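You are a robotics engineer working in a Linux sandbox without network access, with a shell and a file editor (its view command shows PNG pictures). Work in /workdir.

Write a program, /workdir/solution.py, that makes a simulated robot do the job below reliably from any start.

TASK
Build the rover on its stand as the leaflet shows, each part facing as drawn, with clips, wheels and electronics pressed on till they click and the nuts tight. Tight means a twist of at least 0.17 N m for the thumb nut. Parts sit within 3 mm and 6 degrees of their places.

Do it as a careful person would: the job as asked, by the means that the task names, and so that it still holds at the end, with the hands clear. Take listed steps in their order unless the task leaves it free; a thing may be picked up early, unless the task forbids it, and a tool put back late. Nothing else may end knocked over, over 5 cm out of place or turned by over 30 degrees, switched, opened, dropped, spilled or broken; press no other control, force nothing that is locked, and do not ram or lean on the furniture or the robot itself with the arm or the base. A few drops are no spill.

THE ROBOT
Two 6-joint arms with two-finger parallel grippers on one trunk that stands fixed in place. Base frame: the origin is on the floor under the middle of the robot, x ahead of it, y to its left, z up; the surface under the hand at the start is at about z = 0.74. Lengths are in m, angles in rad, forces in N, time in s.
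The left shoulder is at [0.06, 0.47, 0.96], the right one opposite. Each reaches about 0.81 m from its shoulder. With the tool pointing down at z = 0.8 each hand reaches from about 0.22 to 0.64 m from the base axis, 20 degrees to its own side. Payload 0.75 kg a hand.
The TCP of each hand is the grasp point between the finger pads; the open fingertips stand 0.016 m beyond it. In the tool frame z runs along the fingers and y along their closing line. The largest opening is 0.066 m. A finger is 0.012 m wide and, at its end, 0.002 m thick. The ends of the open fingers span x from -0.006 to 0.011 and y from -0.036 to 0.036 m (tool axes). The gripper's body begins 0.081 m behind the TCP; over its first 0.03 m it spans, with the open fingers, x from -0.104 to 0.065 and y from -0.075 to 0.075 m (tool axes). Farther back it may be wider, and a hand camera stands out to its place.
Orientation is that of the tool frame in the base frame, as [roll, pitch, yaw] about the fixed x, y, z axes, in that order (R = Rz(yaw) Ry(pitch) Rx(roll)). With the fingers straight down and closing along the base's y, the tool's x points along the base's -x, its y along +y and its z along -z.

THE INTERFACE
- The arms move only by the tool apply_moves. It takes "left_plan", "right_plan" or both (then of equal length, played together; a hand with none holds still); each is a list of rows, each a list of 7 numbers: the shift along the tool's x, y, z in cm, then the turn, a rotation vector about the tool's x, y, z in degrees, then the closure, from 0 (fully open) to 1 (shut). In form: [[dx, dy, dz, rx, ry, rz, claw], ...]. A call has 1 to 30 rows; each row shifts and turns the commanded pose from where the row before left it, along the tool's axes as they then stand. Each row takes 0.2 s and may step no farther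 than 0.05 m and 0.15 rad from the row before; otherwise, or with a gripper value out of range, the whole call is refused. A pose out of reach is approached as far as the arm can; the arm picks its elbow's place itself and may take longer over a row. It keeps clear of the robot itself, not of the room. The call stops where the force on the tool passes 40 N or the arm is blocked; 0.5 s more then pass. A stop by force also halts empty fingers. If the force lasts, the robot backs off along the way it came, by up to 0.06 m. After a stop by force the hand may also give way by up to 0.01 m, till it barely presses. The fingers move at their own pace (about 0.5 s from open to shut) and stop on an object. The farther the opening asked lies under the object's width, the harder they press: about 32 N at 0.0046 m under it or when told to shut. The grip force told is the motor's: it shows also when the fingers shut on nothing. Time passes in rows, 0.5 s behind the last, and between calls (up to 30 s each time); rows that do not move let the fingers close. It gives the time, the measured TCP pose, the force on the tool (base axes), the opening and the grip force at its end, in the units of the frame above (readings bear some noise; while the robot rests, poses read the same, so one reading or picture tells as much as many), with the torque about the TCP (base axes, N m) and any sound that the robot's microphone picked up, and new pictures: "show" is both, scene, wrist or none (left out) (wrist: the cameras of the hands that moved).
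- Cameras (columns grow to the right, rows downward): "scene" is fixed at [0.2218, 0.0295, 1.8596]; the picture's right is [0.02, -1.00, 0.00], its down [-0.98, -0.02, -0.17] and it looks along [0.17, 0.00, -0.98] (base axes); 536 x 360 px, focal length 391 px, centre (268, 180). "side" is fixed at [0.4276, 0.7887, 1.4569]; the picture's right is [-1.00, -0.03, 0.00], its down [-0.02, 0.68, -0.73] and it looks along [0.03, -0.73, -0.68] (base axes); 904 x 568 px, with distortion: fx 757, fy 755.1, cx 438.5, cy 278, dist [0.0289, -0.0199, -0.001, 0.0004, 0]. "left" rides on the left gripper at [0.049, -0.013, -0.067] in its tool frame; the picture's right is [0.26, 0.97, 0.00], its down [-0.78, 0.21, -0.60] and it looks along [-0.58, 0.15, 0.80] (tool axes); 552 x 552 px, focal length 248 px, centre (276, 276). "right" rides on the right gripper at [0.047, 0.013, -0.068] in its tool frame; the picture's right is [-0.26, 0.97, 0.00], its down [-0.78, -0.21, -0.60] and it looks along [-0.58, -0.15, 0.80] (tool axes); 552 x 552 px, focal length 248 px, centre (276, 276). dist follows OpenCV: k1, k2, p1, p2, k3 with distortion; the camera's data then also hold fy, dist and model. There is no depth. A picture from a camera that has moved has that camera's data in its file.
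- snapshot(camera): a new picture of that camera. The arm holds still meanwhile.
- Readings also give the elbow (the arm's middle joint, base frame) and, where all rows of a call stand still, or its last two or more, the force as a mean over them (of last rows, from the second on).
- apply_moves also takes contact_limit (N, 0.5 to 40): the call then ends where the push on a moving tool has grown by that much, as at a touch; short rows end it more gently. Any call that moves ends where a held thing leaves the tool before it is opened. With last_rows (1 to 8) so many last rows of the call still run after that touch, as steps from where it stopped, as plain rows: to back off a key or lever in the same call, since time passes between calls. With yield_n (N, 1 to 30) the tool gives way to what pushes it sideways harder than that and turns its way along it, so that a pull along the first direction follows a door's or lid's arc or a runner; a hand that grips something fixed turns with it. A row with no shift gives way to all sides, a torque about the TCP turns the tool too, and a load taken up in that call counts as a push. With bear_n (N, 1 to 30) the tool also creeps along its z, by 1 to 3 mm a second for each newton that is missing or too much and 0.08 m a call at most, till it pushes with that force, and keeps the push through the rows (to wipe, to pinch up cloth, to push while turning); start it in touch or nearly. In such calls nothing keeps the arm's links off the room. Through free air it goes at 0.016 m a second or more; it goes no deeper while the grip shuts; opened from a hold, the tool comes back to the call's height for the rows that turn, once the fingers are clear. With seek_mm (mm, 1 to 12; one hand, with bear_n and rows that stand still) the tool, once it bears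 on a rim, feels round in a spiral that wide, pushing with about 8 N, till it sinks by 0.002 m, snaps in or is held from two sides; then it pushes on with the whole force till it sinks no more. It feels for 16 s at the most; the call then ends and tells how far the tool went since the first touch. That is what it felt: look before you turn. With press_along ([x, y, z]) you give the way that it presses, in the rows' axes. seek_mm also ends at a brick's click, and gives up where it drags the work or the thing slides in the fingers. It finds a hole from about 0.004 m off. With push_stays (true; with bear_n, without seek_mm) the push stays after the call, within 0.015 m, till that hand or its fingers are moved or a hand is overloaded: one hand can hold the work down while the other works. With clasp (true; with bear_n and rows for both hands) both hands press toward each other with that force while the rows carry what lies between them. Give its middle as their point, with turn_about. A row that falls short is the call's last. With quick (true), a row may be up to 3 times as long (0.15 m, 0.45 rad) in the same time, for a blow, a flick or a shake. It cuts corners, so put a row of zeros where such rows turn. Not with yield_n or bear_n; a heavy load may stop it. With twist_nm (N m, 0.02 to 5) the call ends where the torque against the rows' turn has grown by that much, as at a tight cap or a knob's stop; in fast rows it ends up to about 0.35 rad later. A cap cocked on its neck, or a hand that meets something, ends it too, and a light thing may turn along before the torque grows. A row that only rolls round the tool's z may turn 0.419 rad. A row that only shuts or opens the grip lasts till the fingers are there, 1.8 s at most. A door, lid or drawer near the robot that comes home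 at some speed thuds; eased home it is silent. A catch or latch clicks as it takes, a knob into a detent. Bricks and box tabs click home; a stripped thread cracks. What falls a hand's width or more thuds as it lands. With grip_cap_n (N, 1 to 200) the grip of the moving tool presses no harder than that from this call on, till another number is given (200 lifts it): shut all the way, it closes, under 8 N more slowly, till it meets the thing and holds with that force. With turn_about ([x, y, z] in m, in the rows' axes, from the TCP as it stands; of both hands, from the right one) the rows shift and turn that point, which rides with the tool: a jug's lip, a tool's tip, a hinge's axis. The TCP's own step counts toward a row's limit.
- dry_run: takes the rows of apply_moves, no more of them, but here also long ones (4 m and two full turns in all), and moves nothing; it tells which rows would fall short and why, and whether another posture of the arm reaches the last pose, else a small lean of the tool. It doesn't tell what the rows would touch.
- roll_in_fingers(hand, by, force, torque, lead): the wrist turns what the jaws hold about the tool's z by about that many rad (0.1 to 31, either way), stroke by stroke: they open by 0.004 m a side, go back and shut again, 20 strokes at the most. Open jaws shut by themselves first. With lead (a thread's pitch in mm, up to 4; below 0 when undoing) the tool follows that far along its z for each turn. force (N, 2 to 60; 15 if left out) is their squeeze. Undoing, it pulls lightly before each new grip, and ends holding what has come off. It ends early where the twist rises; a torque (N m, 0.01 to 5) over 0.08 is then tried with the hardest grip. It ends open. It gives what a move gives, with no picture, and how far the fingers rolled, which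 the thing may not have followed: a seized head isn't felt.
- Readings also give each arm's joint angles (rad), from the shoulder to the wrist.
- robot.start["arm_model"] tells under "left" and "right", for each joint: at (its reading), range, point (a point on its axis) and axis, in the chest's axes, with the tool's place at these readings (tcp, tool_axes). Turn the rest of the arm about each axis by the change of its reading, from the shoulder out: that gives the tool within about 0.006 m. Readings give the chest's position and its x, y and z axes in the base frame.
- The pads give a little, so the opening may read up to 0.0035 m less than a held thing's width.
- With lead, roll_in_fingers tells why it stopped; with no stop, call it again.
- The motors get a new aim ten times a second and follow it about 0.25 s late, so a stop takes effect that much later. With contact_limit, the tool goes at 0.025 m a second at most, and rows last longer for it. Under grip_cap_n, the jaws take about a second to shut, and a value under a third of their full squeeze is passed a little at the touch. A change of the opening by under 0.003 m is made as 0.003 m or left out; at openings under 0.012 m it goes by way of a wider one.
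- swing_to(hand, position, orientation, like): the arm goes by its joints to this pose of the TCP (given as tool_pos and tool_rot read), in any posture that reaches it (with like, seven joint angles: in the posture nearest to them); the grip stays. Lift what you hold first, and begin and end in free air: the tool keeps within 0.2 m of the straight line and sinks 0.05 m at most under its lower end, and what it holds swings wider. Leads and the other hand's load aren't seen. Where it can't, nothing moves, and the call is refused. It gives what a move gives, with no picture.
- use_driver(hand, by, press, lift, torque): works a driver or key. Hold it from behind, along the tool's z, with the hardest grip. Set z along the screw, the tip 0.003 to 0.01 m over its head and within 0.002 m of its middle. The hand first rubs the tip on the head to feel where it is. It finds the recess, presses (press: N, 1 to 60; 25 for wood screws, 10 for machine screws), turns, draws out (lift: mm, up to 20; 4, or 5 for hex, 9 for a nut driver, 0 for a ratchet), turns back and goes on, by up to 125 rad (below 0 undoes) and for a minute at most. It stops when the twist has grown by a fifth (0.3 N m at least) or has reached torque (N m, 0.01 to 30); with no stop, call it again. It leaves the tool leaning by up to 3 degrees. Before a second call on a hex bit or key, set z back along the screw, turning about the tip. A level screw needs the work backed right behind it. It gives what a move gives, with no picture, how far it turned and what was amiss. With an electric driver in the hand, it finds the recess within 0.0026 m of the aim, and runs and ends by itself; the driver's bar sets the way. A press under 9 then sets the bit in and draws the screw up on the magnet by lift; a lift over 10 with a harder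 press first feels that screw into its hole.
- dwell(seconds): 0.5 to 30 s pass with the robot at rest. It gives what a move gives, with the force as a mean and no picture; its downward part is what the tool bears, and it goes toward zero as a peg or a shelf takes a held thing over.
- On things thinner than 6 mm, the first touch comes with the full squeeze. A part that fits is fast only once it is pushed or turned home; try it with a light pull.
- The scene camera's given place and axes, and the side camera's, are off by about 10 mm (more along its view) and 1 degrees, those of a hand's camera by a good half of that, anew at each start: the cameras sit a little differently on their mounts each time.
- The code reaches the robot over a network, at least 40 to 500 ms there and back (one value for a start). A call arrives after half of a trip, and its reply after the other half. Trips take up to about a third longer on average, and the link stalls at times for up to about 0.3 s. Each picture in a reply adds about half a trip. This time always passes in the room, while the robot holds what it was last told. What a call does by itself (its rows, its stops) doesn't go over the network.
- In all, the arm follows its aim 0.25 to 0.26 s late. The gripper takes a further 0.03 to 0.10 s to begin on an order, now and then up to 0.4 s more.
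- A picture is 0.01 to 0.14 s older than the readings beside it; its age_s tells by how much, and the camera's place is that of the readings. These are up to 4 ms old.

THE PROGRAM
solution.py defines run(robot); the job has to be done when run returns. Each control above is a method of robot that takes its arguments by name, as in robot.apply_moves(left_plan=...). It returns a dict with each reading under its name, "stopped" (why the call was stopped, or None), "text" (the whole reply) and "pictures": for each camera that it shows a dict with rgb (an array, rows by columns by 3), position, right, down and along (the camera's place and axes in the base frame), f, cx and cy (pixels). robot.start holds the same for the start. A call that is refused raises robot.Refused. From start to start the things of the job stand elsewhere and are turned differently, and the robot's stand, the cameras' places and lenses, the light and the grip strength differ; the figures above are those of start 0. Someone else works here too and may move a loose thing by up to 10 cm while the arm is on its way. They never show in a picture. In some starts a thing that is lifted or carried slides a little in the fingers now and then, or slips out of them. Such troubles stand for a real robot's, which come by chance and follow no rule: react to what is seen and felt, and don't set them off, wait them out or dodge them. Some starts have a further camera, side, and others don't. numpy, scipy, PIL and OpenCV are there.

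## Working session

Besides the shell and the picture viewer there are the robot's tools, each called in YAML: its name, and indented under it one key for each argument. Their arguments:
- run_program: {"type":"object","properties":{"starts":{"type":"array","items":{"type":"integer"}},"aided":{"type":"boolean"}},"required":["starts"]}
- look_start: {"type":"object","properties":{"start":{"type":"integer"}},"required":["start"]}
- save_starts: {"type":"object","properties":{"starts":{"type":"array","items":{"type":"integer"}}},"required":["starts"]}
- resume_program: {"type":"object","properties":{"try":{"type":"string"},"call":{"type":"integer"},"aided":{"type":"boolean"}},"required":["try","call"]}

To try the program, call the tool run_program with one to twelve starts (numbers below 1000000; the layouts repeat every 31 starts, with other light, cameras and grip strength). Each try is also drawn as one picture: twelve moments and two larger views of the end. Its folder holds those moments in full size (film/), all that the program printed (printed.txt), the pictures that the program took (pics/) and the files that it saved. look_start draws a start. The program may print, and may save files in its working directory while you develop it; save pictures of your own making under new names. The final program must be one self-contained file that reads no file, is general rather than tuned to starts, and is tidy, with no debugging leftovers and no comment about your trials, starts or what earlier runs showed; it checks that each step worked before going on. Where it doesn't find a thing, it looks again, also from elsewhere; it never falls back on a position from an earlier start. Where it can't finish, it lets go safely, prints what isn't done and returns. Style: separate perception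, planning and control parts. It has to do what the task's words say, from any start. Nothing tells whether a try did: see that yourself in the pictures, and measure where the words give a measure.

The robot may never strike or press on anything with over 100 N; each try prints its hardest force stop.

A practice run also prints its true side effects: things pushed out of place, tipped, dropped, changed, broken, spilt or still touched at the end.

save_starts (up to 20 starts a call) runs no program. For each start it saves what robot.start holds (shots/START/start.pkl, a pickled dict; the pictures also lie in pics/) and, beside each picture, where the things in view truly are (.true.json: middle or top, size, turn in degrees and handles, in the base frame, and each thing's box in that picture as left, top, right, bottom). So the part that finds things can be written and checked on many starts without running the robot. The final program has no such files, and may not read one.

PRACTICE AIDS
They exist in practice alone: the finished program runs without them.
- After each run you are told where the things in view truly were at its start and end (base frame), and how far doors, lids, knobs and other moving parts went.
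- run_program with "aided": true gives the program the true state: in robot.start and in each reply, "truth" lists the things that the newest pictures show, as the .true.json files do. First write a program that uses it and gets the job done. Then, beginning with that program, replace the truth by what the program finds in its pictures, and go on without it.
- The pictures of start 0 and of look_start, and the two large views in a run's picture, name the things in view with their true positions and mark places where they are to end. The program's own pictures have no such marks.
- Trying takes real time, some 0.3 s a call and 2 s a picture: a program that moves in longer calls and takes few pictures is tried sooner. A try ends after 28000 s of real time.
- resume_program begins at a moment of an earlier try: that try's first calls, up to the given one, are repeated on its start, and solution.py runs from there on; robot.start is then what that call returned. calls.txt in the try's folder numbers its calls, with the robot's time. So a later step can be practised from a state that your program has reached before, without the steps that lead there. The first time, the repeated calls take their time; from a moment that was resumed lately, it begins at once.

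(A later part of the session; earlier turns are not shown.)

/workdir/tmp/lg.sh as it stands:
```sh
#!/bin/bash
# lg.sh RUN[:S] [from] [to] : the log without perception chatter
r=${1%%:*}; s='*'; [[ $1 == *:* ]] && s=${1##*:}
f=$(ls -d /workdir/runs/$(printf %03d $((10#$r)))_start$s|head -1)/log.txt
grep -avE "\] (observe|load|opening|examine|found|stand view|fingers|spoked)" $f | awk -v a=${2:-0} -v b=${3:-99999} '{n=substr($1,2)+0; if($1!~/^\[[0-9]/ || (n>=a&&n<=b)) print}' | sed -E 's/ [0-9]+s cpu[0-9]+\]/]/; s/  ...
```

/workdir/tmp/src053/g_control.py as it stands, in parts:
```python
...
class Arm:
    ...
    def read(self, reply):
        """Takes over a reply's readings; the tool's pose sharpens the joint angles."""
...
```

```bash
cd /workdir; grep -a "misfit\|HEARD\|TROUBLE\|push \|squeezed" runs/053_start560/log.txt | sed -E 's/ [0-9]+s cpu[0-9]+\]/]/; s/  +/ /g' | cut -c1-140 | head -60; cat runs/053_start560/printed.txt | tail -5 | cut -c1-600; grep -n "THREAD" src/b_*.py
```

```text
[94] TROUBLE the thumb nut is not where it was
[182] misfit chassis 1 0.7 [ 0.41 0.46 -0.06 -0.07 0.1 -0.06]
[225] misfit battery 1 0.98 [ 0.58 0.77 0.76 0.06 -0.04 -0.05]
[243] misfit motor 1 0.75 [-0.34 -0.27 -0.61 0.53 0.21 -0.1 ]
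[263] misfit motor 1 0.77 [ 0.47 0.44 -0.67 -0.72 1.13 0.38]
[284] push 6 [-4.62 -5.03 4.34] [ 0.15 -0.48 0.27]
[285] HEARD snap
[285] push 9 [-6.63 -7.67 4.63] [-0.67 -0.84 -1.17]
[288] misfit clip 1 0.76 [ 0.22 -0.1 1.13 -0.34 -0.39 -0.76]
[321] push 6 [-0.26 0.09 4.97] [-0.13 -0.09 0.09]
[322] HEARD snap
[322] push 9 [-0.48 0.61 3.81] [-0.26 -1.15 -1.13]
[325] misfit clip 1 0.75 [ 0.5 -0.32 0.84 -0.14 -0.4 -0.45]
[356] HEARD pop, snap
[356] squeezed [-0.06 1.83 -1.52] 51.6
[358] misfit wheel 1 0.65 [-2.39 1.09 -0.35 -7.47 -0.01 1.1 ]
[360] misfit wheel 3 0.61 [-0.02 0.94 -3.18 -8.2 -0.01 0.21]
[390] HEARD snap
[390] squeezed [ 0.9 -2.52 0.79] 52.1
[392] misfit wheel 1 0.84 [-1.61 -1.02 0.05 1.43 -0. -0.67]
[416] misfit spacer 1 0.73 [ 0.2 -0.22 0.49 0.05 0.23 -0. ]
[440] misfit spacer 1 0.76 [ 0.09 -0.74 0.1 0.44 -0.08 -0. ]
[464] misfit spacer 1 0.76 [ 0.07 -0.21 0.33 -0.06 0.28 -0. ]
[487] misfit spacer 1 0.71 [ 0.59 0.45 -0.07 -0.18 0.49 -0. ]
[539] misfit upper deck 1 0.74 [-0.12 0.54 0.33 0.02 0.06 -0.05]
[728] misfit thumb nut 1 0.83 [ 1.25 0.07 -0.55 0.04 0.47 -0. ]
[1111] misfit thumb nut 1 0.71 [ 0.6 -0.38 -0.31 0.63 -0.03 -0. ]
[1232] misfit thumb nut 1 0.75 [ 0.48 0.29 -1.52 -0.02 0.16 -0. ]
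[1389] misfit thumb nut 1 0.74 [ 0.92 0.94 -1.14 -0.05 0.7 -0. ]
[1407] push 6 [-4.87 -6.22 1.41] [ 0.01 -0.12 0.29]
[1408] HEARD snap
[1408] push 9 [-5.33 -6.35 1.29] [-0.11 -0.29 -1.3 ]
[1411] misfit board 1 0.78 [ 0.24 0.18 -0.24 -0.12 0.14 -0.5 ]
[1427] push 6 [-2.28 -3.45 2.95] [-0.02 0.38 0.39]
[1428] HEARD snap
[1428] push 9 [-0.98 -0.81 1.88] [-0.89 0.68 -1.05]
[1431] misfit beacon 1 0.63 [-0.07 0.1 0.52 -0.07 -0.35 0. ]
[1495] push 6 [-2.69 6.14 2.17] [-0.15 -0.14 0.08]
[1496] push 9 [-2.38 5.79 1.59] [-0.58 -0.72 -0.19]
[1497] HEARD snap
[1497] push 12 [-1.12 2.24 1.33] [-0.65 -0.45 -1.8 ]
[1500] misfit sensor 1 0.73 [ 0.11 -2.3 0.92 -0.4 -0.02 1.27]
[1502] misfit sensor 3 0.74 [ 0.23 -1.8 0.32 0.22 0.21 1.29]
Trouble: the thumb nut is not where it was
The rover is built.
src/b_models.py:9:THREAD_LEAD, THREAD_TURN = 0.8 / (2 * np.pi), 38.0
```

View /workdir/runs/053_start560/film.png

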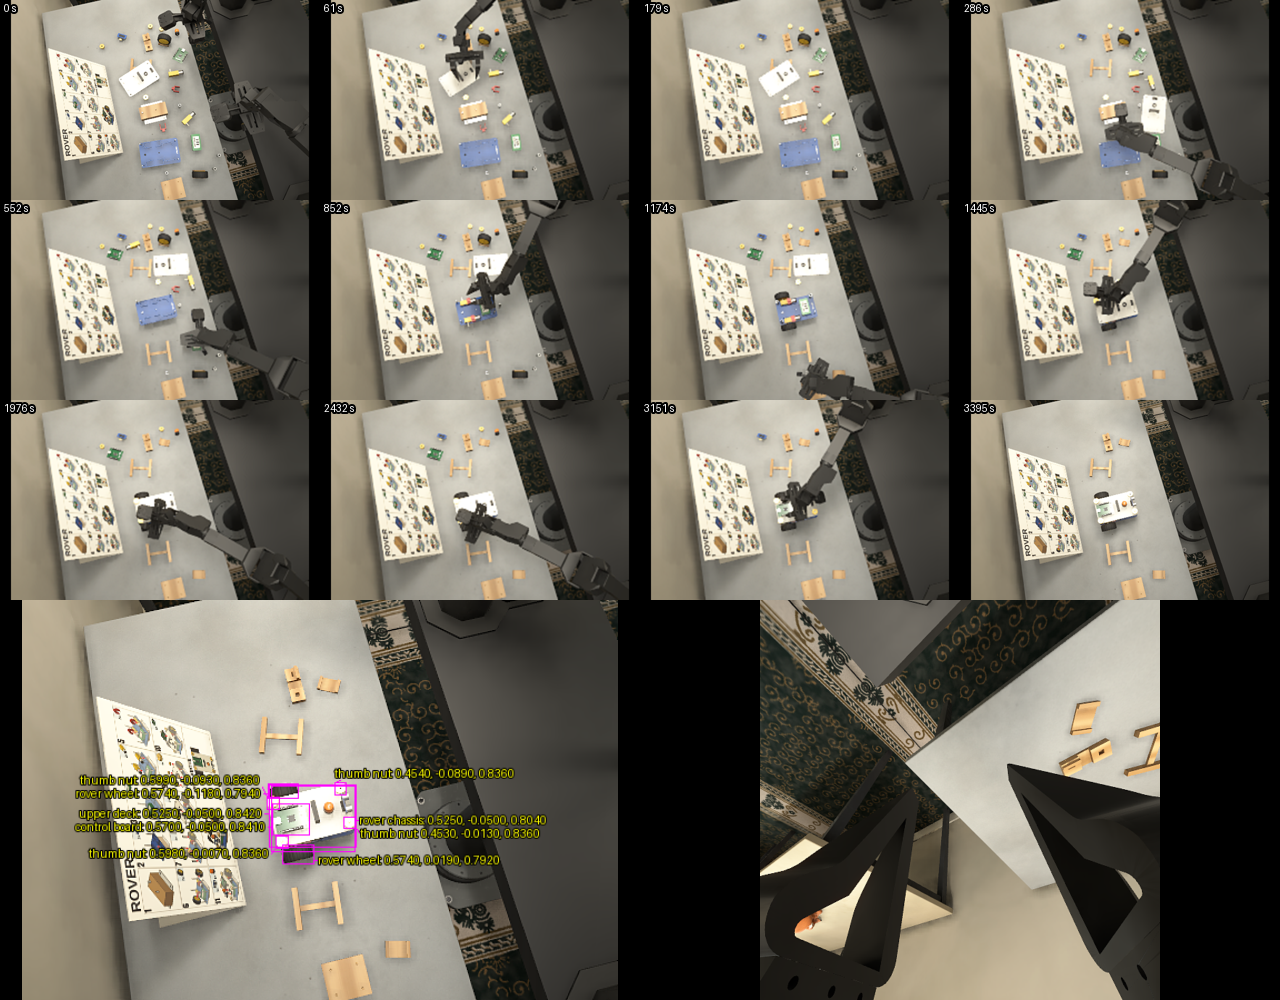

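```bash
cd /workdir; grep -a "HEARD.*pop" runs/0[3-5]*/log.txt | sed -E 's/ [0-9]+s cpu[0-9]+\]/]/' | cut -c1-120; ls -d runs/04[0-9]* runs/05* | wc -l; tmp/lg.sh 053:560 326 362; grep -ah "squeezed" runs/04[6-9]*/log.txt runs/05*/log.txt | sed -E 's/.*squeezed \[//; s/\]//' | awk '{print $3}' | sort -n | awk '{a[NR]=$1} END{print NR,a[1],a[2],a[3],a[int(NR*.05)],a[int(NR*.25)],a[int(NR/2)],a[int(NR*.75)],a[int(NR*.95)],a[NR]}'
```

```text
runs/038_start46/log.txt:[329] HEARD snap, pop
runs/038_start47/log.txt:[356] HEARD snap, pop
runs/038_start49/log.txt:[353] HEARD pop
runs/038_start52/log.txt:[373] HEARD pop
runs/040_start31/log.txt:[383] HEARD pop, pop
runs/042_start68/log.txt:[366] HEARD pop
runs/049_start476/log.txt:[428] HEARD snap, pop
runs/053_start560/log.txt:[356] HEARD pop, snap
124
[326] descent 40
[329] pinpoint wheel 0.87 1.4
[333] reached [ 0.79 -1.34 2.08]
[334] settle 0.82 [-0.22 -1.49 -0.16 -0.08 -0.09 0.07] pinch at [ 4.27 -0.19 9.98]
[340] before [ 0.61 -13.86 0.41] [-0.01 -0.25 0.16]
[341] probe [0. 0. 0.] 0.0 [ 1.37 -6.47 -0.12] [6.47] [-0.27 0.09 1.37]
[342] advance [ 1.39 -2.58 -0.39] [2.58] [-11.17 14.77 1.84]
[343] advance [-0.6 -1.23 0.76] [1.23] [-0.94 1.87 2.75]
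[343] seated [-0.6 -1.23 0.76]
[346] checkpoint 6
[348] overhang 0.89 -0.9
[355] reached [ 0.3 -0.45 1.14]
[355] at squeeze [ 0.3 -0.45 1.14] left 36
[356] HEARD pop, snap
[356] squeezed [-0.06 1.83 -1.52] 51.6
[358] misfit wheel 1 0.65 [-2.39 1.09 -0.35 -7.47 -0.01 1.1 ]
[360] misfit wheel 3 0.61 [-0.02 0.94 -3.18 -8.2 -0.01 0.21]
[360] checkpoint 7
[360] plan wheel 3.7 | r w26 [ 413. -376. 776.] tilt 0 | r w26 [ 579. -116. 794.] tilt 20 
[361] descent 40
141 -4.16 -3.23 -2.89 -2.05 -0.47 0.08 1.07 2.34 4.39
```

```bash
cd /workdir; grep -n "CLIP\|MOTOR\b\|WHEEL" src/b_models.py src/b_zrobot.py | cut -c1-220; grep -n "def clip_shape" -A22 src/b_models.py;  grep -n "def motor_shape" -A18 src/b_models.py; grep -n "def assembly_steps" -B32 -A40 src/b_models.py; grep -n "def plan_pinch" -A32 src/f_transfer.py
```

```text
src/b_models.py:211:MOTOR = Kind("motor", motor_pieces(), [("yellow", 400, 4000, 14)], [-EZ, EZ, -EX],
src/b_models.py:213:CLIP = Kind("clip", clip_pieces(), [("red", 120, 2000, 9)], [EY, -EZ, EX], halves=[EZ],
src/b_models.py:216:WHEEL = Kind("wheel", wheel_pieces(), [("black", 650, 8500, 38), ("yellow", 1200, 2800, 28)], tumbles=[EX, -EX],
src/b_models.py:233:WHEEL_AND_MOTOR = tuple(((-11.5, 0, z), (np.cos(slant), 0, -np.sin(slant)), 55, cost)
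src/b_models.py:236:KIT = {CHASSIS: 1, DECK: 1, WHEEL: 2, BATTERY: 1, MOTOR: 2, BOARD: 1, CLIP: 2, BEACON: 1, SENSOR: 1, NUT: 4, SPACER: 4}
src/b_models.py:259:        [Seat(MOTOR, CHASSIS, pose((39.05 * k, 26, 11), rot((k - 1) * np.pi / 2 * EY)), 10.7,
src/b_models.py:261:        [Seat(CLIP, CHASSIS, pose((39.05 * k, 22.45, 17.6)), 22, box((-11, 11), (0,), (-17.6,)), "click", 5.4,
src/b_models.py:263:        [Seat(WHEEL, CHASSIS, pose((67.3 * k, 49.6, 11), rot((k - 1) * np.pi / 2 * EZ)), 11.9, [(-13, 0, 0)],
222-NUT = Kind("thumb nut", nut_pieces(), [("hole", 3, 60, 13), ("brass", 100, 1150, 9)], [-EZ, EZ],
223-           [((0, 0, 8.5), EX, 24, 0), ((0, 0, 10.3), EX, 24, 0.6), ((0, 0, 4.6), EX, 24, 1.5)], axle=EZ, tumbles=[EX])
224-BOARD = Kind("board", board_pieces(), [("green", 500, 7000, 3)], tumbles=[EZ, EY],
225-             pinches=[((0, 0, 7), EX, 53.3, 0), ((0, 0, 8.6), EX, 53.3, 0.3), ((0, 27, 8), EX, 14.2, 2), ((0, 0, 2), EX, 53.3, 2)]
226-             + [((0, 14 * k, 8.3), EX, 53.3, 0.7) for k in SIDES] + [((24 * k, 0, 7.5), EY, 44, 2.5) for k in SIDES])
227-SENSOR = Kind("sensor", sensor_pieces(), [("blue", 100, 3000, 12)], [-EY, EY, (0, -0.4, 1)],
228-              [((0, -6, 15.5), EX, 41.6, 0), ((0, -2.5, 15.5), EX, 45, 0.3)]
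229-              + [((17 * k, -2, 15.5), EZ, 21, 2) for k in SIDES], leans={1: -25 * DEG * EX})
230-BEACON = Kind("beacon", beacon_pieces(), [("orange", 110, 1500, 12)], [EX, EZ], [((0, 0, 11), EX, 20.8, 0)], axle=EZ)
231-SPOT = Kind("spot", [(rod(1, (-1, 1)), "other")], pinches=[((0, 0, 0), EX, width, width / 50) for width in (25, 38, 55)], axle=EZ)
232-
233-WHEEL_AND_MOTOR = tuple(((-11.5, 0, z), (np.cos(slant), 0, -np.sin(slant)), 55, cost)
234-                        for z, slant, cost in ((3, 0, 0), (5, 0, 0.3), (8, 0, 1), (8, 8 * DEG, 1.4)))
235-HOLDERS = [PEG_PLATE, SOCKET_BLOCK, DECK_REST]
236-KIT = {CHASSIS: 1, DECK: 1, WHEEL: 2, BATTERY: 1, MOTOR: 2, BOARD: 1, CLIP: 2, BEACON: 1, SENSOR: 1, NUT: 4, SPACER: 4}
237-
238-
239-class Seat:
240-    """A part's place on the rover.
241-
242-    host: the kind that carries it; T: its pose in the host's frame; way: the direction in which it goes on.
243-    depth: how far it goes from the first touch; rim: the same from the last edge that can hold it up.
244-    tips: its points that touch first.
245-    fix: how it is made fast: "drop", "click", "squeeze" or "screw"; slack: how far short it may be before that.
246-    lean: the sideways share of a push that keeps the rover from tipping over the stand's edge.
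247-    """
248-
249-    def __init__(self, kind, host, T, depth, tips, fix="drop", slack=2.5, way=-EZ, lean=0, rim=None):
250-        self.kind, self.host, self.T, self.depth, self.way, self.lean = kind, host, T, depth, way, lean
251-        self.tips, self.fix, self.slack, self.rim = np.array(tips, float), fix, slack, rim or depth
252-
253-
254:def assembly_steps():
255-    """The leaflet's steps, each a list of seats."""
256-    return [
257-        [Seat(CHASSIS, STAND, pose((0, 0, STAND_HEIGHT + PLATE)), 13, [(0, 2.5, -PLATE), (0, 62.5, -PLATE)])],
258-        [Seat(BATTERY, CHASSIS, pose((0, -37.5, 0)), 8.8, box((-33, 33), (-17, 17), (0,)))],
259-        [Seat(MOTOR, CHASSIS, pose((39.05 * k, 26, 11), rot((k - 1) * np.pi / 2 * EY)), 10.7,
260-              [(0, -35, -11 * k), (0, 34.5, -11 * k)], rim=7.8) for k in SIDES],
261-        [Seat(CLIP, CHASSIS, pose((39.05 * k, 22.45, 17.6)), 22, box((-11, 11), (0,), (-17.6,)), "click", 5.4,
262-              lean=-0.3 * k * EX) for k in SIDES],
263-        [Seat(WHEEL, CHASSIS, pose((67.3 * k, 49.6, 11), rot((k - 1) * np.pi / 2 * EZ)), 11.9, [(-13, 0, 0)],
264-              "squeeze", 5, -k * EX) for k in SIDES],
265-        [Seat(SPACER, CHASSIS, pose((*at, 21)), 62.2, [(0, 0, -21)], slack=50) for at in POSTS],
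266-        [Seat(DECK, CHASSIS, pose((0, 0, 46)), 20.2, [(*at, -PLATE) for at in POSTS])],
267-        [Seat(NUT, CHASSIS, pose((*at, 46)), 16.2, [(0, 0, 0)], "screw", 6) for at in POSTS],
268-        [Seat(BOARD, DECK, pose((0, 44.5, 4.8)), 6.1, box((-21, 21), (-28, 28), (0,)), "click", 4)],
269-        [Seat(BEACON, DECK, pose((0, -37.5, 8.4)), 8, [(0, 0, -8)], "click", 5.5)],
270-        [Seat(SENSOR, DECK, pose((0, -69.4, 9.8)), 8, box((-6, 6), (0,), (-8,)), "click", 4.5, lean=0.42 * EY)]]
271-
272-
273-def rover_shadow(wheels, margin=0):
274-    """The space under and around the rover, in the stand's frame, with or without that of its wheels."""
275-    spans = [(53 + margin, -84 - margin, 110)] + [(100 + margin, 15 - margin, 90)] * wheels
276-    return Shape([(box((-side, side), (front, 84 + margin), (0, top)), "other") for side, front, top in spans], 8)
221:def plan_pinch(arms, part, obstacles, pinches=None):
222-    """The cost and the visits for pinching a part where it is, among these obstacles."""
223-    holds = [(arm, grasp) for arm in arms for grasp in grasps_of(part.kind, pinches)]
224-    stop, room = stop_of(part), Room(obstacles)
225-    return Transfers(part.kind, holds, stop, [], [stop], room, room).search()
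226-
227-
228-def plan_fetch(world, arms, part):
229-    """The visits for catching a part across its middle at any heading, with the fingers clear of it till they shut."""
230-    spot = Part(SPOT, pose([*part.middle()[:2], max(part.middle()[2], TABLE_Z + 8)]))
231-    return plan_pinch(arms, spot, world.obstacles(part) + [Thing(part.body, part.T)])[1]
232-
233-
234-def plan_transfers(world, arms, part, goals, holder=None, aside=False, keep_out=()):
235-    """The visits that bring a part to one of the goals. holder: the arm that has it; aside: by way of the table."""
236-    holds = [(arm, grasp) for arm in arms for grasp in grasps_of(part.kind)]
237-    if holder:
238-        holds.insert(0, (holder, Grasp(inv(part.T), part.width, 0)))
239-    obstacles, keep_out = world.obstacles(part), [*world.unsafe(), *keep_out]
240-    start, rooms = Stop(np.eye(4)) if holder else stop_of(part), (Room(obstacles), Room(keep_out))
241-    cost, visits = (np.inf, []) if aside else Transfers(part.kind, holds, start, [], goals, *rooms).search(bool(holder))
242-    if cost > 2 * Transfers.TRANSFER + 1:
243-        shoulders = [arm.chain.shoulder for arm in arms]
244-        spots = parking_spots(part.kind, obstacles + keep_out, world.table, shoulders)
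245-        search = Transfers(part.kind, holds, start, parking_stops(part.kind, spots, part.kind.usual_rests), goals, *rooms)
246-        cost, visits = search.search(bool(holder), 1 + aside)
247-        if cost > 3 * Transfers.TRANSFER + 10:
248-            fixed = [thing for thing in obstacles if thing.part is None or not thing.part.loose()]
249-            spots += parking_spots(part.kind, fixed + keep_out, world.table, shoulders)[:4]
250-            rests = part.kind.usual_rests if visits else part.kind.rests
251-            search = Transfers(part.kind, holds, start, parking_stops(part.kind, spots, rests), goals, *rooms)
252-            cost, visits = search.search(bool(holder), 1 + aside)
253-    note("plan", part.kind.name, round(float(cost), 1), *[f"| {v.arm.hand[0]} w{v.grasp.width:.0f} {v.stop.T[:3, 3].round()} tilt {angle_between(v.T[:3, 2], -EZ) / DEG:.0f} {[b.kind.name for b in v.blockers] or ''}" for v in visits])  #D
```

```bash
cd /workdir; tmp/lg.sh 049:476 395 450; sed -n 195,222p src/b_models.py; grep -n "def clip_pieces" -A14 src/b_models.py; grep -n "def motor_pieces" -A14 src/b_models.py; grep -n "def wheel_pieces" -A14 src/b_models.py;  grep -n "def chassis_pieces" -A28 src/b_models.py; python3 tmp/lk.py 053:560 348,351,358,359,360 "(0,0,552,552,0.9,3)" plain
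```

```text
[395] HEARD snap
[395] push 9 [-1. 0.98 3.02] [-0.96 -0.49 -1.14]
[395] seated [ 0.68 0.33 -0.92]
[398] misfit clip 1 0.66 [-0.16 -0.2 1.27 -0.07 -0.57 -0.82]
[398] checkpoint 6
[398] plan wheel 3.6 | l w26 [292. 324. 776.] tilt 0 | l w26 [476. 20. 794.] tilt 15 
[401] pinpoint wheel 0.93 0.8
[405] reached [ 0.55 -0.6 0.63]
[406] settle 0.75 [-0.3 -1.25 0.36 -0.89 0.12 -0.36] pinch at [ 3.08 -0.07 10.95]
[412] before [ 0.84 -14.06 0.04] [-0.09 -0.17 0.04]
[413] probe [0. 0. 0.] 0.0 [ 1.33 -7.01 0.43] [7.02] [-12.09 15.4 0.32]
[414] advance [ 1.36 -2.54 0.44] [2.55] [-10.3 13.34 0.72]
[415] advance [ 0.22 -0.97 0.74] [0.97] [-9.15 12.53 1.65]
[415] seated [ 0.22 -0.97 0.74]
[418] checkpoint 6
[420] overhang 0.61 8.9
[427] reached [-0.35 0.46 -2.18]
[427] at squeeze [-0.35 0.46 -2.18] left 15
[428] HEARD snap, pop
[428] squeezed [-0.93 1.55 -2.89] 48.800000000000004
[429] HEARD snap
[430] misfit wheel 1 0.72 [ 0.18 0.27 0. -1.95 -0.01 0.15]
[430] checkpoint 7
[430] plan wheel 3.7 | r w26 [ 285. -429. 776.] tilt 1 | r w26 [ 477. -115. 794.] tilt 5 
[433] pinpoint wheel 1.01 0.4
[437] reached [-0.26 -0.2 -0.26]
[438] settle 0.81 [-0.21 -0.15 0.3 0.03 0.07 -0. ] pinch at [ 2.78 -0.12 12.05]
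[444] before [-0.13 13.82 0.16] [-0.08 0.01 0.06]
[445] probe [ 0. -0. -0.] 0.0 [ 1.71 5.25 -0.98] [5.25] [-7.41 -6.26 1.62]
[446] advance [ 1.39 1.81 -0.19] [1.81] [-5.87 -5.93 1.64]
[446] seated [ 1.39 1.81 -0.19]
[449] checkpoint 7
        _, height, up = min(options, key=lambda option: option[0])
        return pose([*T[:2, 3], height], turn_onto(T[:3, :3] @ up, EZ) @ T[:3, :3])


STAND = Kind("stand", stand_pieces())
LEAFLET = Kind("leaflet", leaflet_pieces(), downs=[], perches=[0])
PEG_PLATE = Kind("peg plate", peg_plate_pieces(), [("wood", 2500, 12000, 8)], halves=[EZ])
DECK_REST = Kind("deck rest", deck_rest_pieces(), [("wood", 1200, 6000, 10)], halves=[EZ])
SOCKET_BLOCK = Kind("socket block", socket_block_pieces(), [("wood", 1200, 6000, 10)])
CHASSIS = Kind("chassis", chassis_pieces(), [("blue", 4000, 35000, 25)], perches=[23.7], cradle=((-45, 45), (-55, 75), (0, 18)),
               pinches=[((0, 2, 5), EX, 57.6, 0), ((0, 2, 6.6), EX, 57.6, 0.5)])
DECK = Kind("upper deck", deck_pieces(), [("black", 200, 3000, 25)], perches=[16], cradle=((-45, 45), (-55, 55), (0, 11)),
            pinches=[((0, -8.5, 22), EY, 10, 0.3), ((0, -8.5, 19), EX, 44, 0)])
BATTERY = Kind("battery", battery_pieces(), [("green", 300, 5500, 15)], halves=[EZ], tumbles=[EZ, EY, EX],
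               pinches=[((0, 0, 11), EY, 38, 0), ((0, 0, 10.3), EZ, 20.6, 2)]
               + [((x, 0, 15), EY, 38, 0.03 * abs(x)) for x in (-20, -10, 10, 20)])
MOTOR = Kind("motor", motor_pieces(), [("yellow", 400, 4000, 14)], [-EZ, EZ, -EX],
             [((0, -4, z), EX, 19.2, 0) for z in (-3, 3)] + [((0, -4, 0), EZ, 22, 0.2)], tumbles=[EY])
CLIP = Kind("clip", clip_pieces(), [("red", 120, 2000, 9)], [EY, -EZ, EX], halves=[EZ],
            pinches=[((0, 0, 3), EX, 26.6, 0), ((0, 0, 14), EX, 12, 0.4), ((0, 0, 11), EY, 15.2, 0.2)]
            + [((0, 2 * k, 11.2), EZ, 13.6, 1.5) for k in SIDES] + [((13.5 * k, 0, -4.6), EZ, 26, 2) for k in SIDES])
WHEEL = Kind("wheel", wheel_pieces(), [("black", 650, 8500, 38), ("yellow", 1200, 2800, 28)], tumbles=[EX, -EX],
             pinches=[((0, 0, 20), EX, 26, 0), ((0, 0, 26), EX, 26, 0.2), ((0, 0, -7), EY, 63, 2)],
             axle=EX, perches=[36], cradle=((-21, 21), (-30, 30), (0, 11)))
SPACER = Kind("spacer", spacer_pieces(), [("hole", 3, 70, 42), ("hole", 3, 70, 50), ("metal", 200, 1000, 7)], [-EZ, EX],
              [((0, 0, 12), EX, 12, 0), ((0, 0, 17), EX, 12, 0.5), ((0, 0, 0), EX, 12, 0.3), ((0, 2.4, 11), EX, 12, 0.6)],
              axle=EZ, halves=[EX], perches=[29, 24.7])
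NUT = Kind("thumb nut", nut_pieces(), [("hole", 3, 60, 13), ("brass", 100, 1150, 9)], [-EZ, EZ],
65:def clip_pieces():
66-    depth = (-7.6, 7.6)
67-    legs = [(np.vstack([box((9.9 * k, 13.3 * k), depth, (-15.2, 4.4)), box((11.1 * k, 13.3 * k), depth, (-17.6,))]), "red")
68-            for k in SIDES]
69-    return legs + [(box((-13.3, 13.3), depth, (4.4, 8.4)), "red"), (box((-6, 6), depth, (8.4, 18)), "red")]
70-
71-
72-def wheel_pieces():
73-    """The axle lies along x; the spoked side faces +x."""
74-    return [(lathe([(30.35, -12.9), (32.5, -9.3), (32.5, 9.3), (30.35, 12.9)], axis="x", sides=32), "black"),
75-            (rod(24.3, (-13, 13), axis="x", sides=24), "yellow"), (rod(3, (-13.05, -13), axis="x"), "hole")]
76-
77-
78-def spacer_pieces():
79-    return [(rod(6, (-21, 21)), "metal"), mark(3.2, 21), mark(3.2, -21.05)]
59:def motor_pieces():
60-    return [(box((-9.6, 9.6), (-12.8, 34.5), (-11, 11)), "yellow"), (rod(10.1, (-31.2, -12.8), axis="y"), "metal"),
61-            (rod(10.1, (-35, -31.2), axis="y"), "black"),
62-            (lathe([(2.56, 9.6), (2.56, 26), (1.6, 27.1)], (23.6, 0), "x", 12), "white")]
63-
64-
65-def clip_pieces():
66-    depth = (-7.6, 7.6)
67-    legs = [(np.vstack([box((9.9 * k, 13.3 * k), depth, (-15.2, 4.4)), box((11.1 * k, 13.3 * k), depth, (-17.6,))]), "red")
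68-            for k in SIDES]
69-    return legs + [(box((-13.3, 13.3), depth, (4.4, 8.4)), "red"), (box((-6, 6), depth, (8.4, 18)), "red")]
70-
71-
72-def wheel_pieces():
73-    """The axle lies along x; the spoked side faces +x."""
72:def wheel_pieces():
73-    """The axle lies along x; the spoked side faces +x."""
74-    return [(lathe([(30.35, -12.9), (32.5, -9.3), (32.5, 9.3), (30.35, 12.9)], axis="x", sides=32), "black"),
75-            (rod(24.3, (-13, 13), axis="x", sides=24), "yellow"), (rod(3, (-13.05, -13), axis="x"), "hole")]
76-
77-
78-def spacer_pieces():
79-    return [(rod(6, (-21, 21)), "metal"), mark(3.2, 21), mark(3.2, -21.05)]
80-
81-
82-def nut_pieces():
83-    return [(rod(12, (4, 13), sides=24), "brass"), (rod(7, (0, 4)), "brass"), mark(2.75, 13), mark(2.75, -0.05)]
84-
85-
86-def board_pieces():
27:def chassis_pieces():
28-    pieces = [(slab(52.5, 83.5, 9, (-PLATE, 0)), "blue"), mark(2.3, 0, (0, 2.5)), mark(3.95, 0, (0, 62.5)),
29-              (rod(8, (-21, -PLATE), (0, -68)), "other")]
30-    for at in POSTS:
31-        pieces += [(rod(2.4, (0, 45.6), at, sides=12), "blue"),
32-                   (lathe([(2.47, 45.6), (2.47, 60.7), (1.5, 62.2)], at, sides=12), "metal")]
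33-    for k in SIDES:
34-        walls = [((35.7, 38.4), (-60, -15), 8.8), ((22.1, 35.7), (-60, -57.2), 8.8), ((22.1, 35.7), (-17.8, -15), 8.8),
35-                 ((28.9, 49.1), (-12, -9.2), 7.8), ((28.9, 49.1), (61.2, 64), 7.8)]
36-        walls += [(x, y, height) for x, height in (((26.1, 28.9), 10.7), ((49.1, 52), 6.8)) for y in ((-12, 13.8), (31.2, 64))]
37-        pieces += [(box(k * np.array(x), y, (0, height)), "blue") for x, y, height in walls]
38-    return pieces
39-
40-
41-def deck_pieces():
42-    pieces = [(slab(52.5, 83.5, 9, (-PLATE, 0)), "white"), (box((-22, 22), (-13.5, -3.5), (18, 27.6)), "black"),
43-              (rod(9, (0, 8.4), (0, -37.5)), "black"), mark(4.26, 8.4, (0, -37.5)),
44-              (box((-10.9, 10.9), (-74.4, -64.4), (0, 9.8)), "black"),
45-              (box((-6.2, 6.2), (-70.7, -68.1), (9.8, 9.85)), "hole")]
46-    pieces += [mark(2.9, 0, at) for at in POSTS]
47-    for k in SIDES:
48-        pieces += [(box((14 * k, 22 * k), (-13.5, -3.5), (0, 18)), "black")]
49-        for y in (16.5, 72.5):
50-            pieces += [(rod(3.5, (0, 4.8), (21 * k, y), sides=12), "metal"),
51-                       (lathe([(1.5, 4.8), (1.5, 9.4), (0.75, 10.9)], (21 * k, y), sides=8), "metal")]
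52-    return pieces
53-
54-
55-def battery_pieces():
```

View /workdir/tmp/a.png

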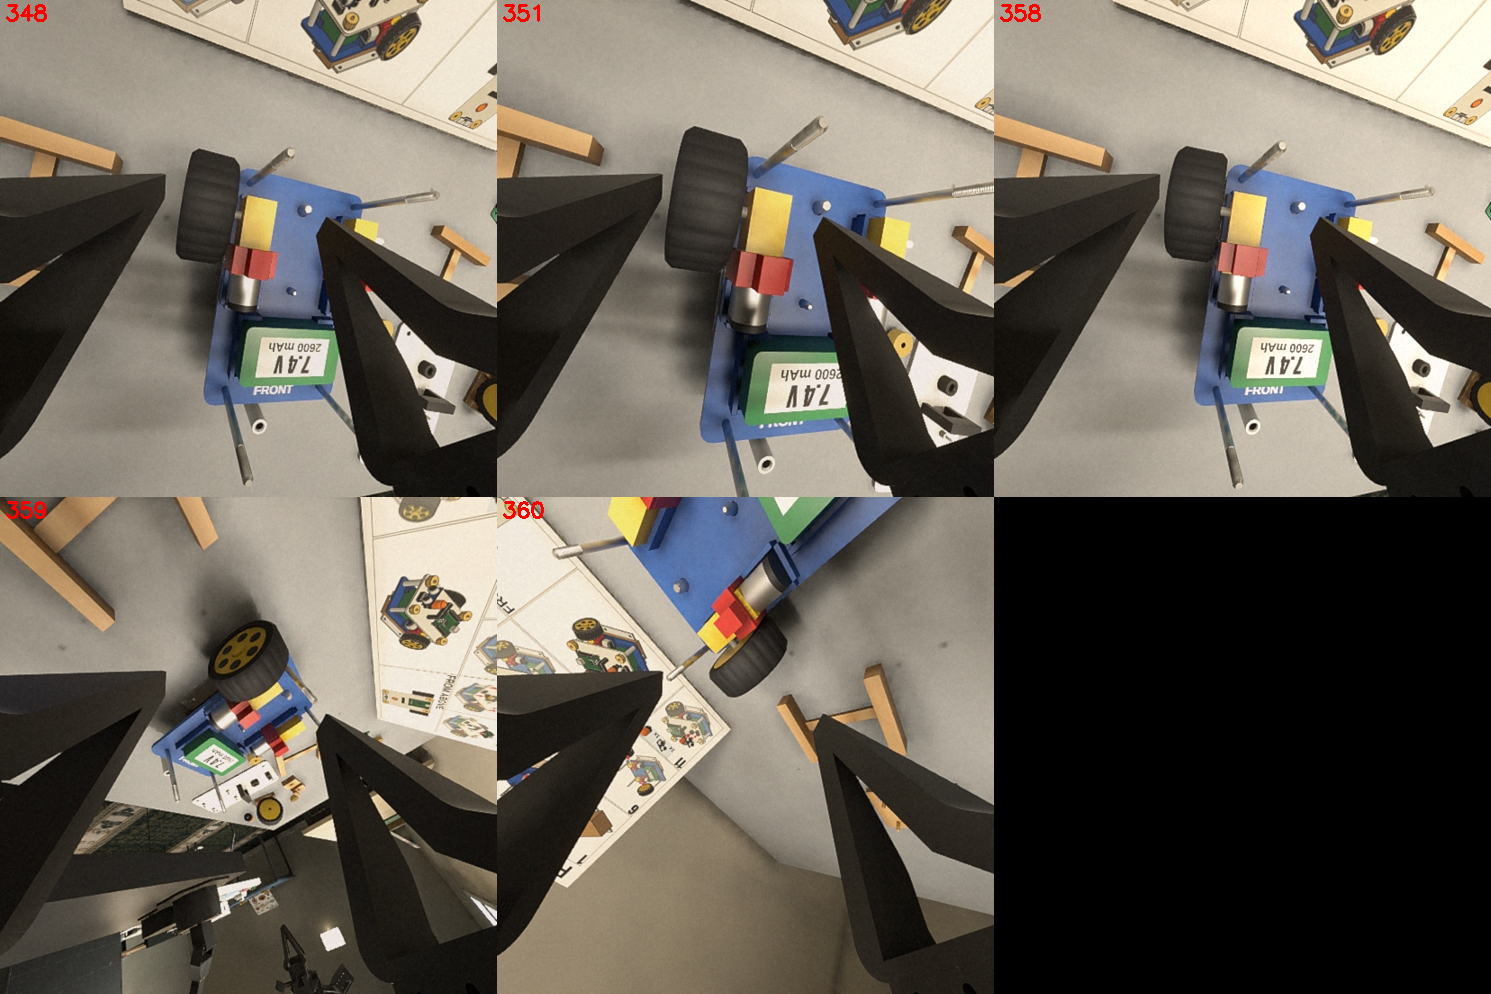

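```bash
cd /workdir; python3 - <<'E'
import glob,re,collections
C=collections.Counter();O=[];F=collections.Counter()
for d in sorted(glob.glob('runs/04[3-9]_*')+glob.glob('runs/05[23]_*')):
    try: L=open(d+'/log.txt',errors='ignore').read().splitlines();P=open(d+'/printed.txt').read()
    except: continue
    h=' '.join(l for l in L if 'HEARD' in l)
    built='is built' in P
    n=h.count('snap')-h.count('pop')
    C[built,n]+=1
    if built and n!=7: print(d,n,[l.split('HEARD')[0].split()[0]+l.split('HEARD')[1] for l in L if 'HEARD' in l])
    for i,l in enumerate(L):
        if '] squeezed' in l:
            O.append((round(float(l.split()[-1])),any('snap' in x for x in L[i-2:i])))
        if 'misfit clip' in l:
            pr=[x for x in L[max(0,i-25):i] if '] push ' in x]
            if pr: F[pr[-1].split('push')[1].split()[0]]+=1
print(C);print(sorted(collections.Counter(O).items()));print(F)
E
grep -n "def grasps_of" -B22 -A32 src/f_transfer.py; grep -n "PAD\b.*=\|FINGERTIP.*=" src/b_zrobot.py; grep -n "def stop_of" -A8 src/f_transfer.py
```

```text
runs/053_start560 6 ['[285 snap', '[322 snap', '[356 pop, snap', '[390 snap', '[1408 snap', '[1428 snap', '[1497 snap']
Counter({(True, 7): 65, (False, 4): 12, (False, 0): 5, (False, 6): 5, (False, 7): 4, (False, 3): 2, (False, 1): 2, (False, 5): 1, (True, 6): 1})
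[((49, False), 1), ((49, True), 20), ((50, True), 1), ((51, True), 1), ((52, False), 3), ((52, True), 156), ((53, True), 1)]
Counter({'9': 124, '12': 48, '16': 7, '6': 6, '20': 1})
1-
2-
3-# ======================================================================================
4-# Planning: grasps, and chains of transfers that bring a part to its seat
5-# ======================================================================================
6-
7-STROKE_STEP = 8 * DEG
8-
9-
10-class Grasp:
11-    """One way to pinch a kind of part; T is the tool's pose in the part's frame."""
12-
13-    def __init__(self, T, width, cost):
14-        self.T, self.width, self.cost = T, width, cost
15-        self.opening = min(OPENING, round(width + 11))
16-
17-
18-@functools.lru_cache(maxsize=None)
19:def grasps_of(kind, pinches=None):
20-    grasps, itself = [], Thing(kind.body, np.eye(4))
21-    for (middle, axis, width, cost), sign, step in itertools.product(pinches or kind.pinches, SIDES, range(72)):
22-        y, z = sign * np.array(axis), rot(step * 5 * DEG * np.array(axis)) @ turn_onto(EX, np.array(axis)) @ EY
23-        R = np.c_[np.cross(y, z), y, z]
24-        grasp = Grasp(pose(middle - R @ PAD, R), width, cost)
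25-        if kind is WHEEL and z[2] > -0.6 or kind.axle is EZ and sign < 0:
26-            continue
27-        if (clearance(Thing(gripper_shape("left", grasp.opening), grasp.T), itself) > 0.6
28-                and clearance(Thing(gripper_shape("left", round(width)), grasp.T), itself) > -0.8):
29-            grasps.append(grasp)
30-    return grasps
31-
32-
33-class Stop:
34-    """A pose in which a part is taken up or put down: on the table, or in a seat on a host at a known pose.
35-
36-    becomes: the stop into which a part sinks when it is let go here.
37-    """
38-
39-    def __init__(self, T, seat=None, twists=(0,), becomes=None):
40-        self.T, self.seat, self.twists, self.becomes = T if seat is None else T @ seat.T, seat, twists, becomes or self
41-        self.way = -EZ if seat is None else T[:3, :3] @ seat.way
42-        self.out = -self.way * (25 if seat is None else seat.depth + 5)
43-
44-    def poses(self, kind):
45-        """The part's poses that will do here, and their costs. Closing fingers may twist a loose part a little."""
46-        axis, middle = EZ if kind.axle is None else self.T[:3, :3] @ kind.axle, apply(self.T, kind.shape.centre)
47-        poses = [spin(angle * axis, middle) @ self.T @ kind.symmetries for angle in self.twists]
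48-        return np.vstack(poses), np.repeat(np.abs(self.twists) * 15, len(kind.symmetries))
49-
50-
51-def stop_of(part):
9:FINGERTIP, PAD = np.array([3.0, 0.0, 16.0]), np.array([3.0, 0.0, 12.0])
51:def stop_of(part):
52-    """The stop at which a part is now."""
53-    if part.seat:
54-        return Stop(part.T @ inv(part.seat.T), part.seat)
55-    return Stop(part.T, None, np.arange(-2, 3) * 7 * DEG if part.kind.axle is None else np.arange(-1, 2) * 5 * DEG)
56-
57-
58-def parking_spots(kind, obstacles, table, shoulders):
59-    """Roomy places on the table: some that both arms reach, and some that suit each one."""
```

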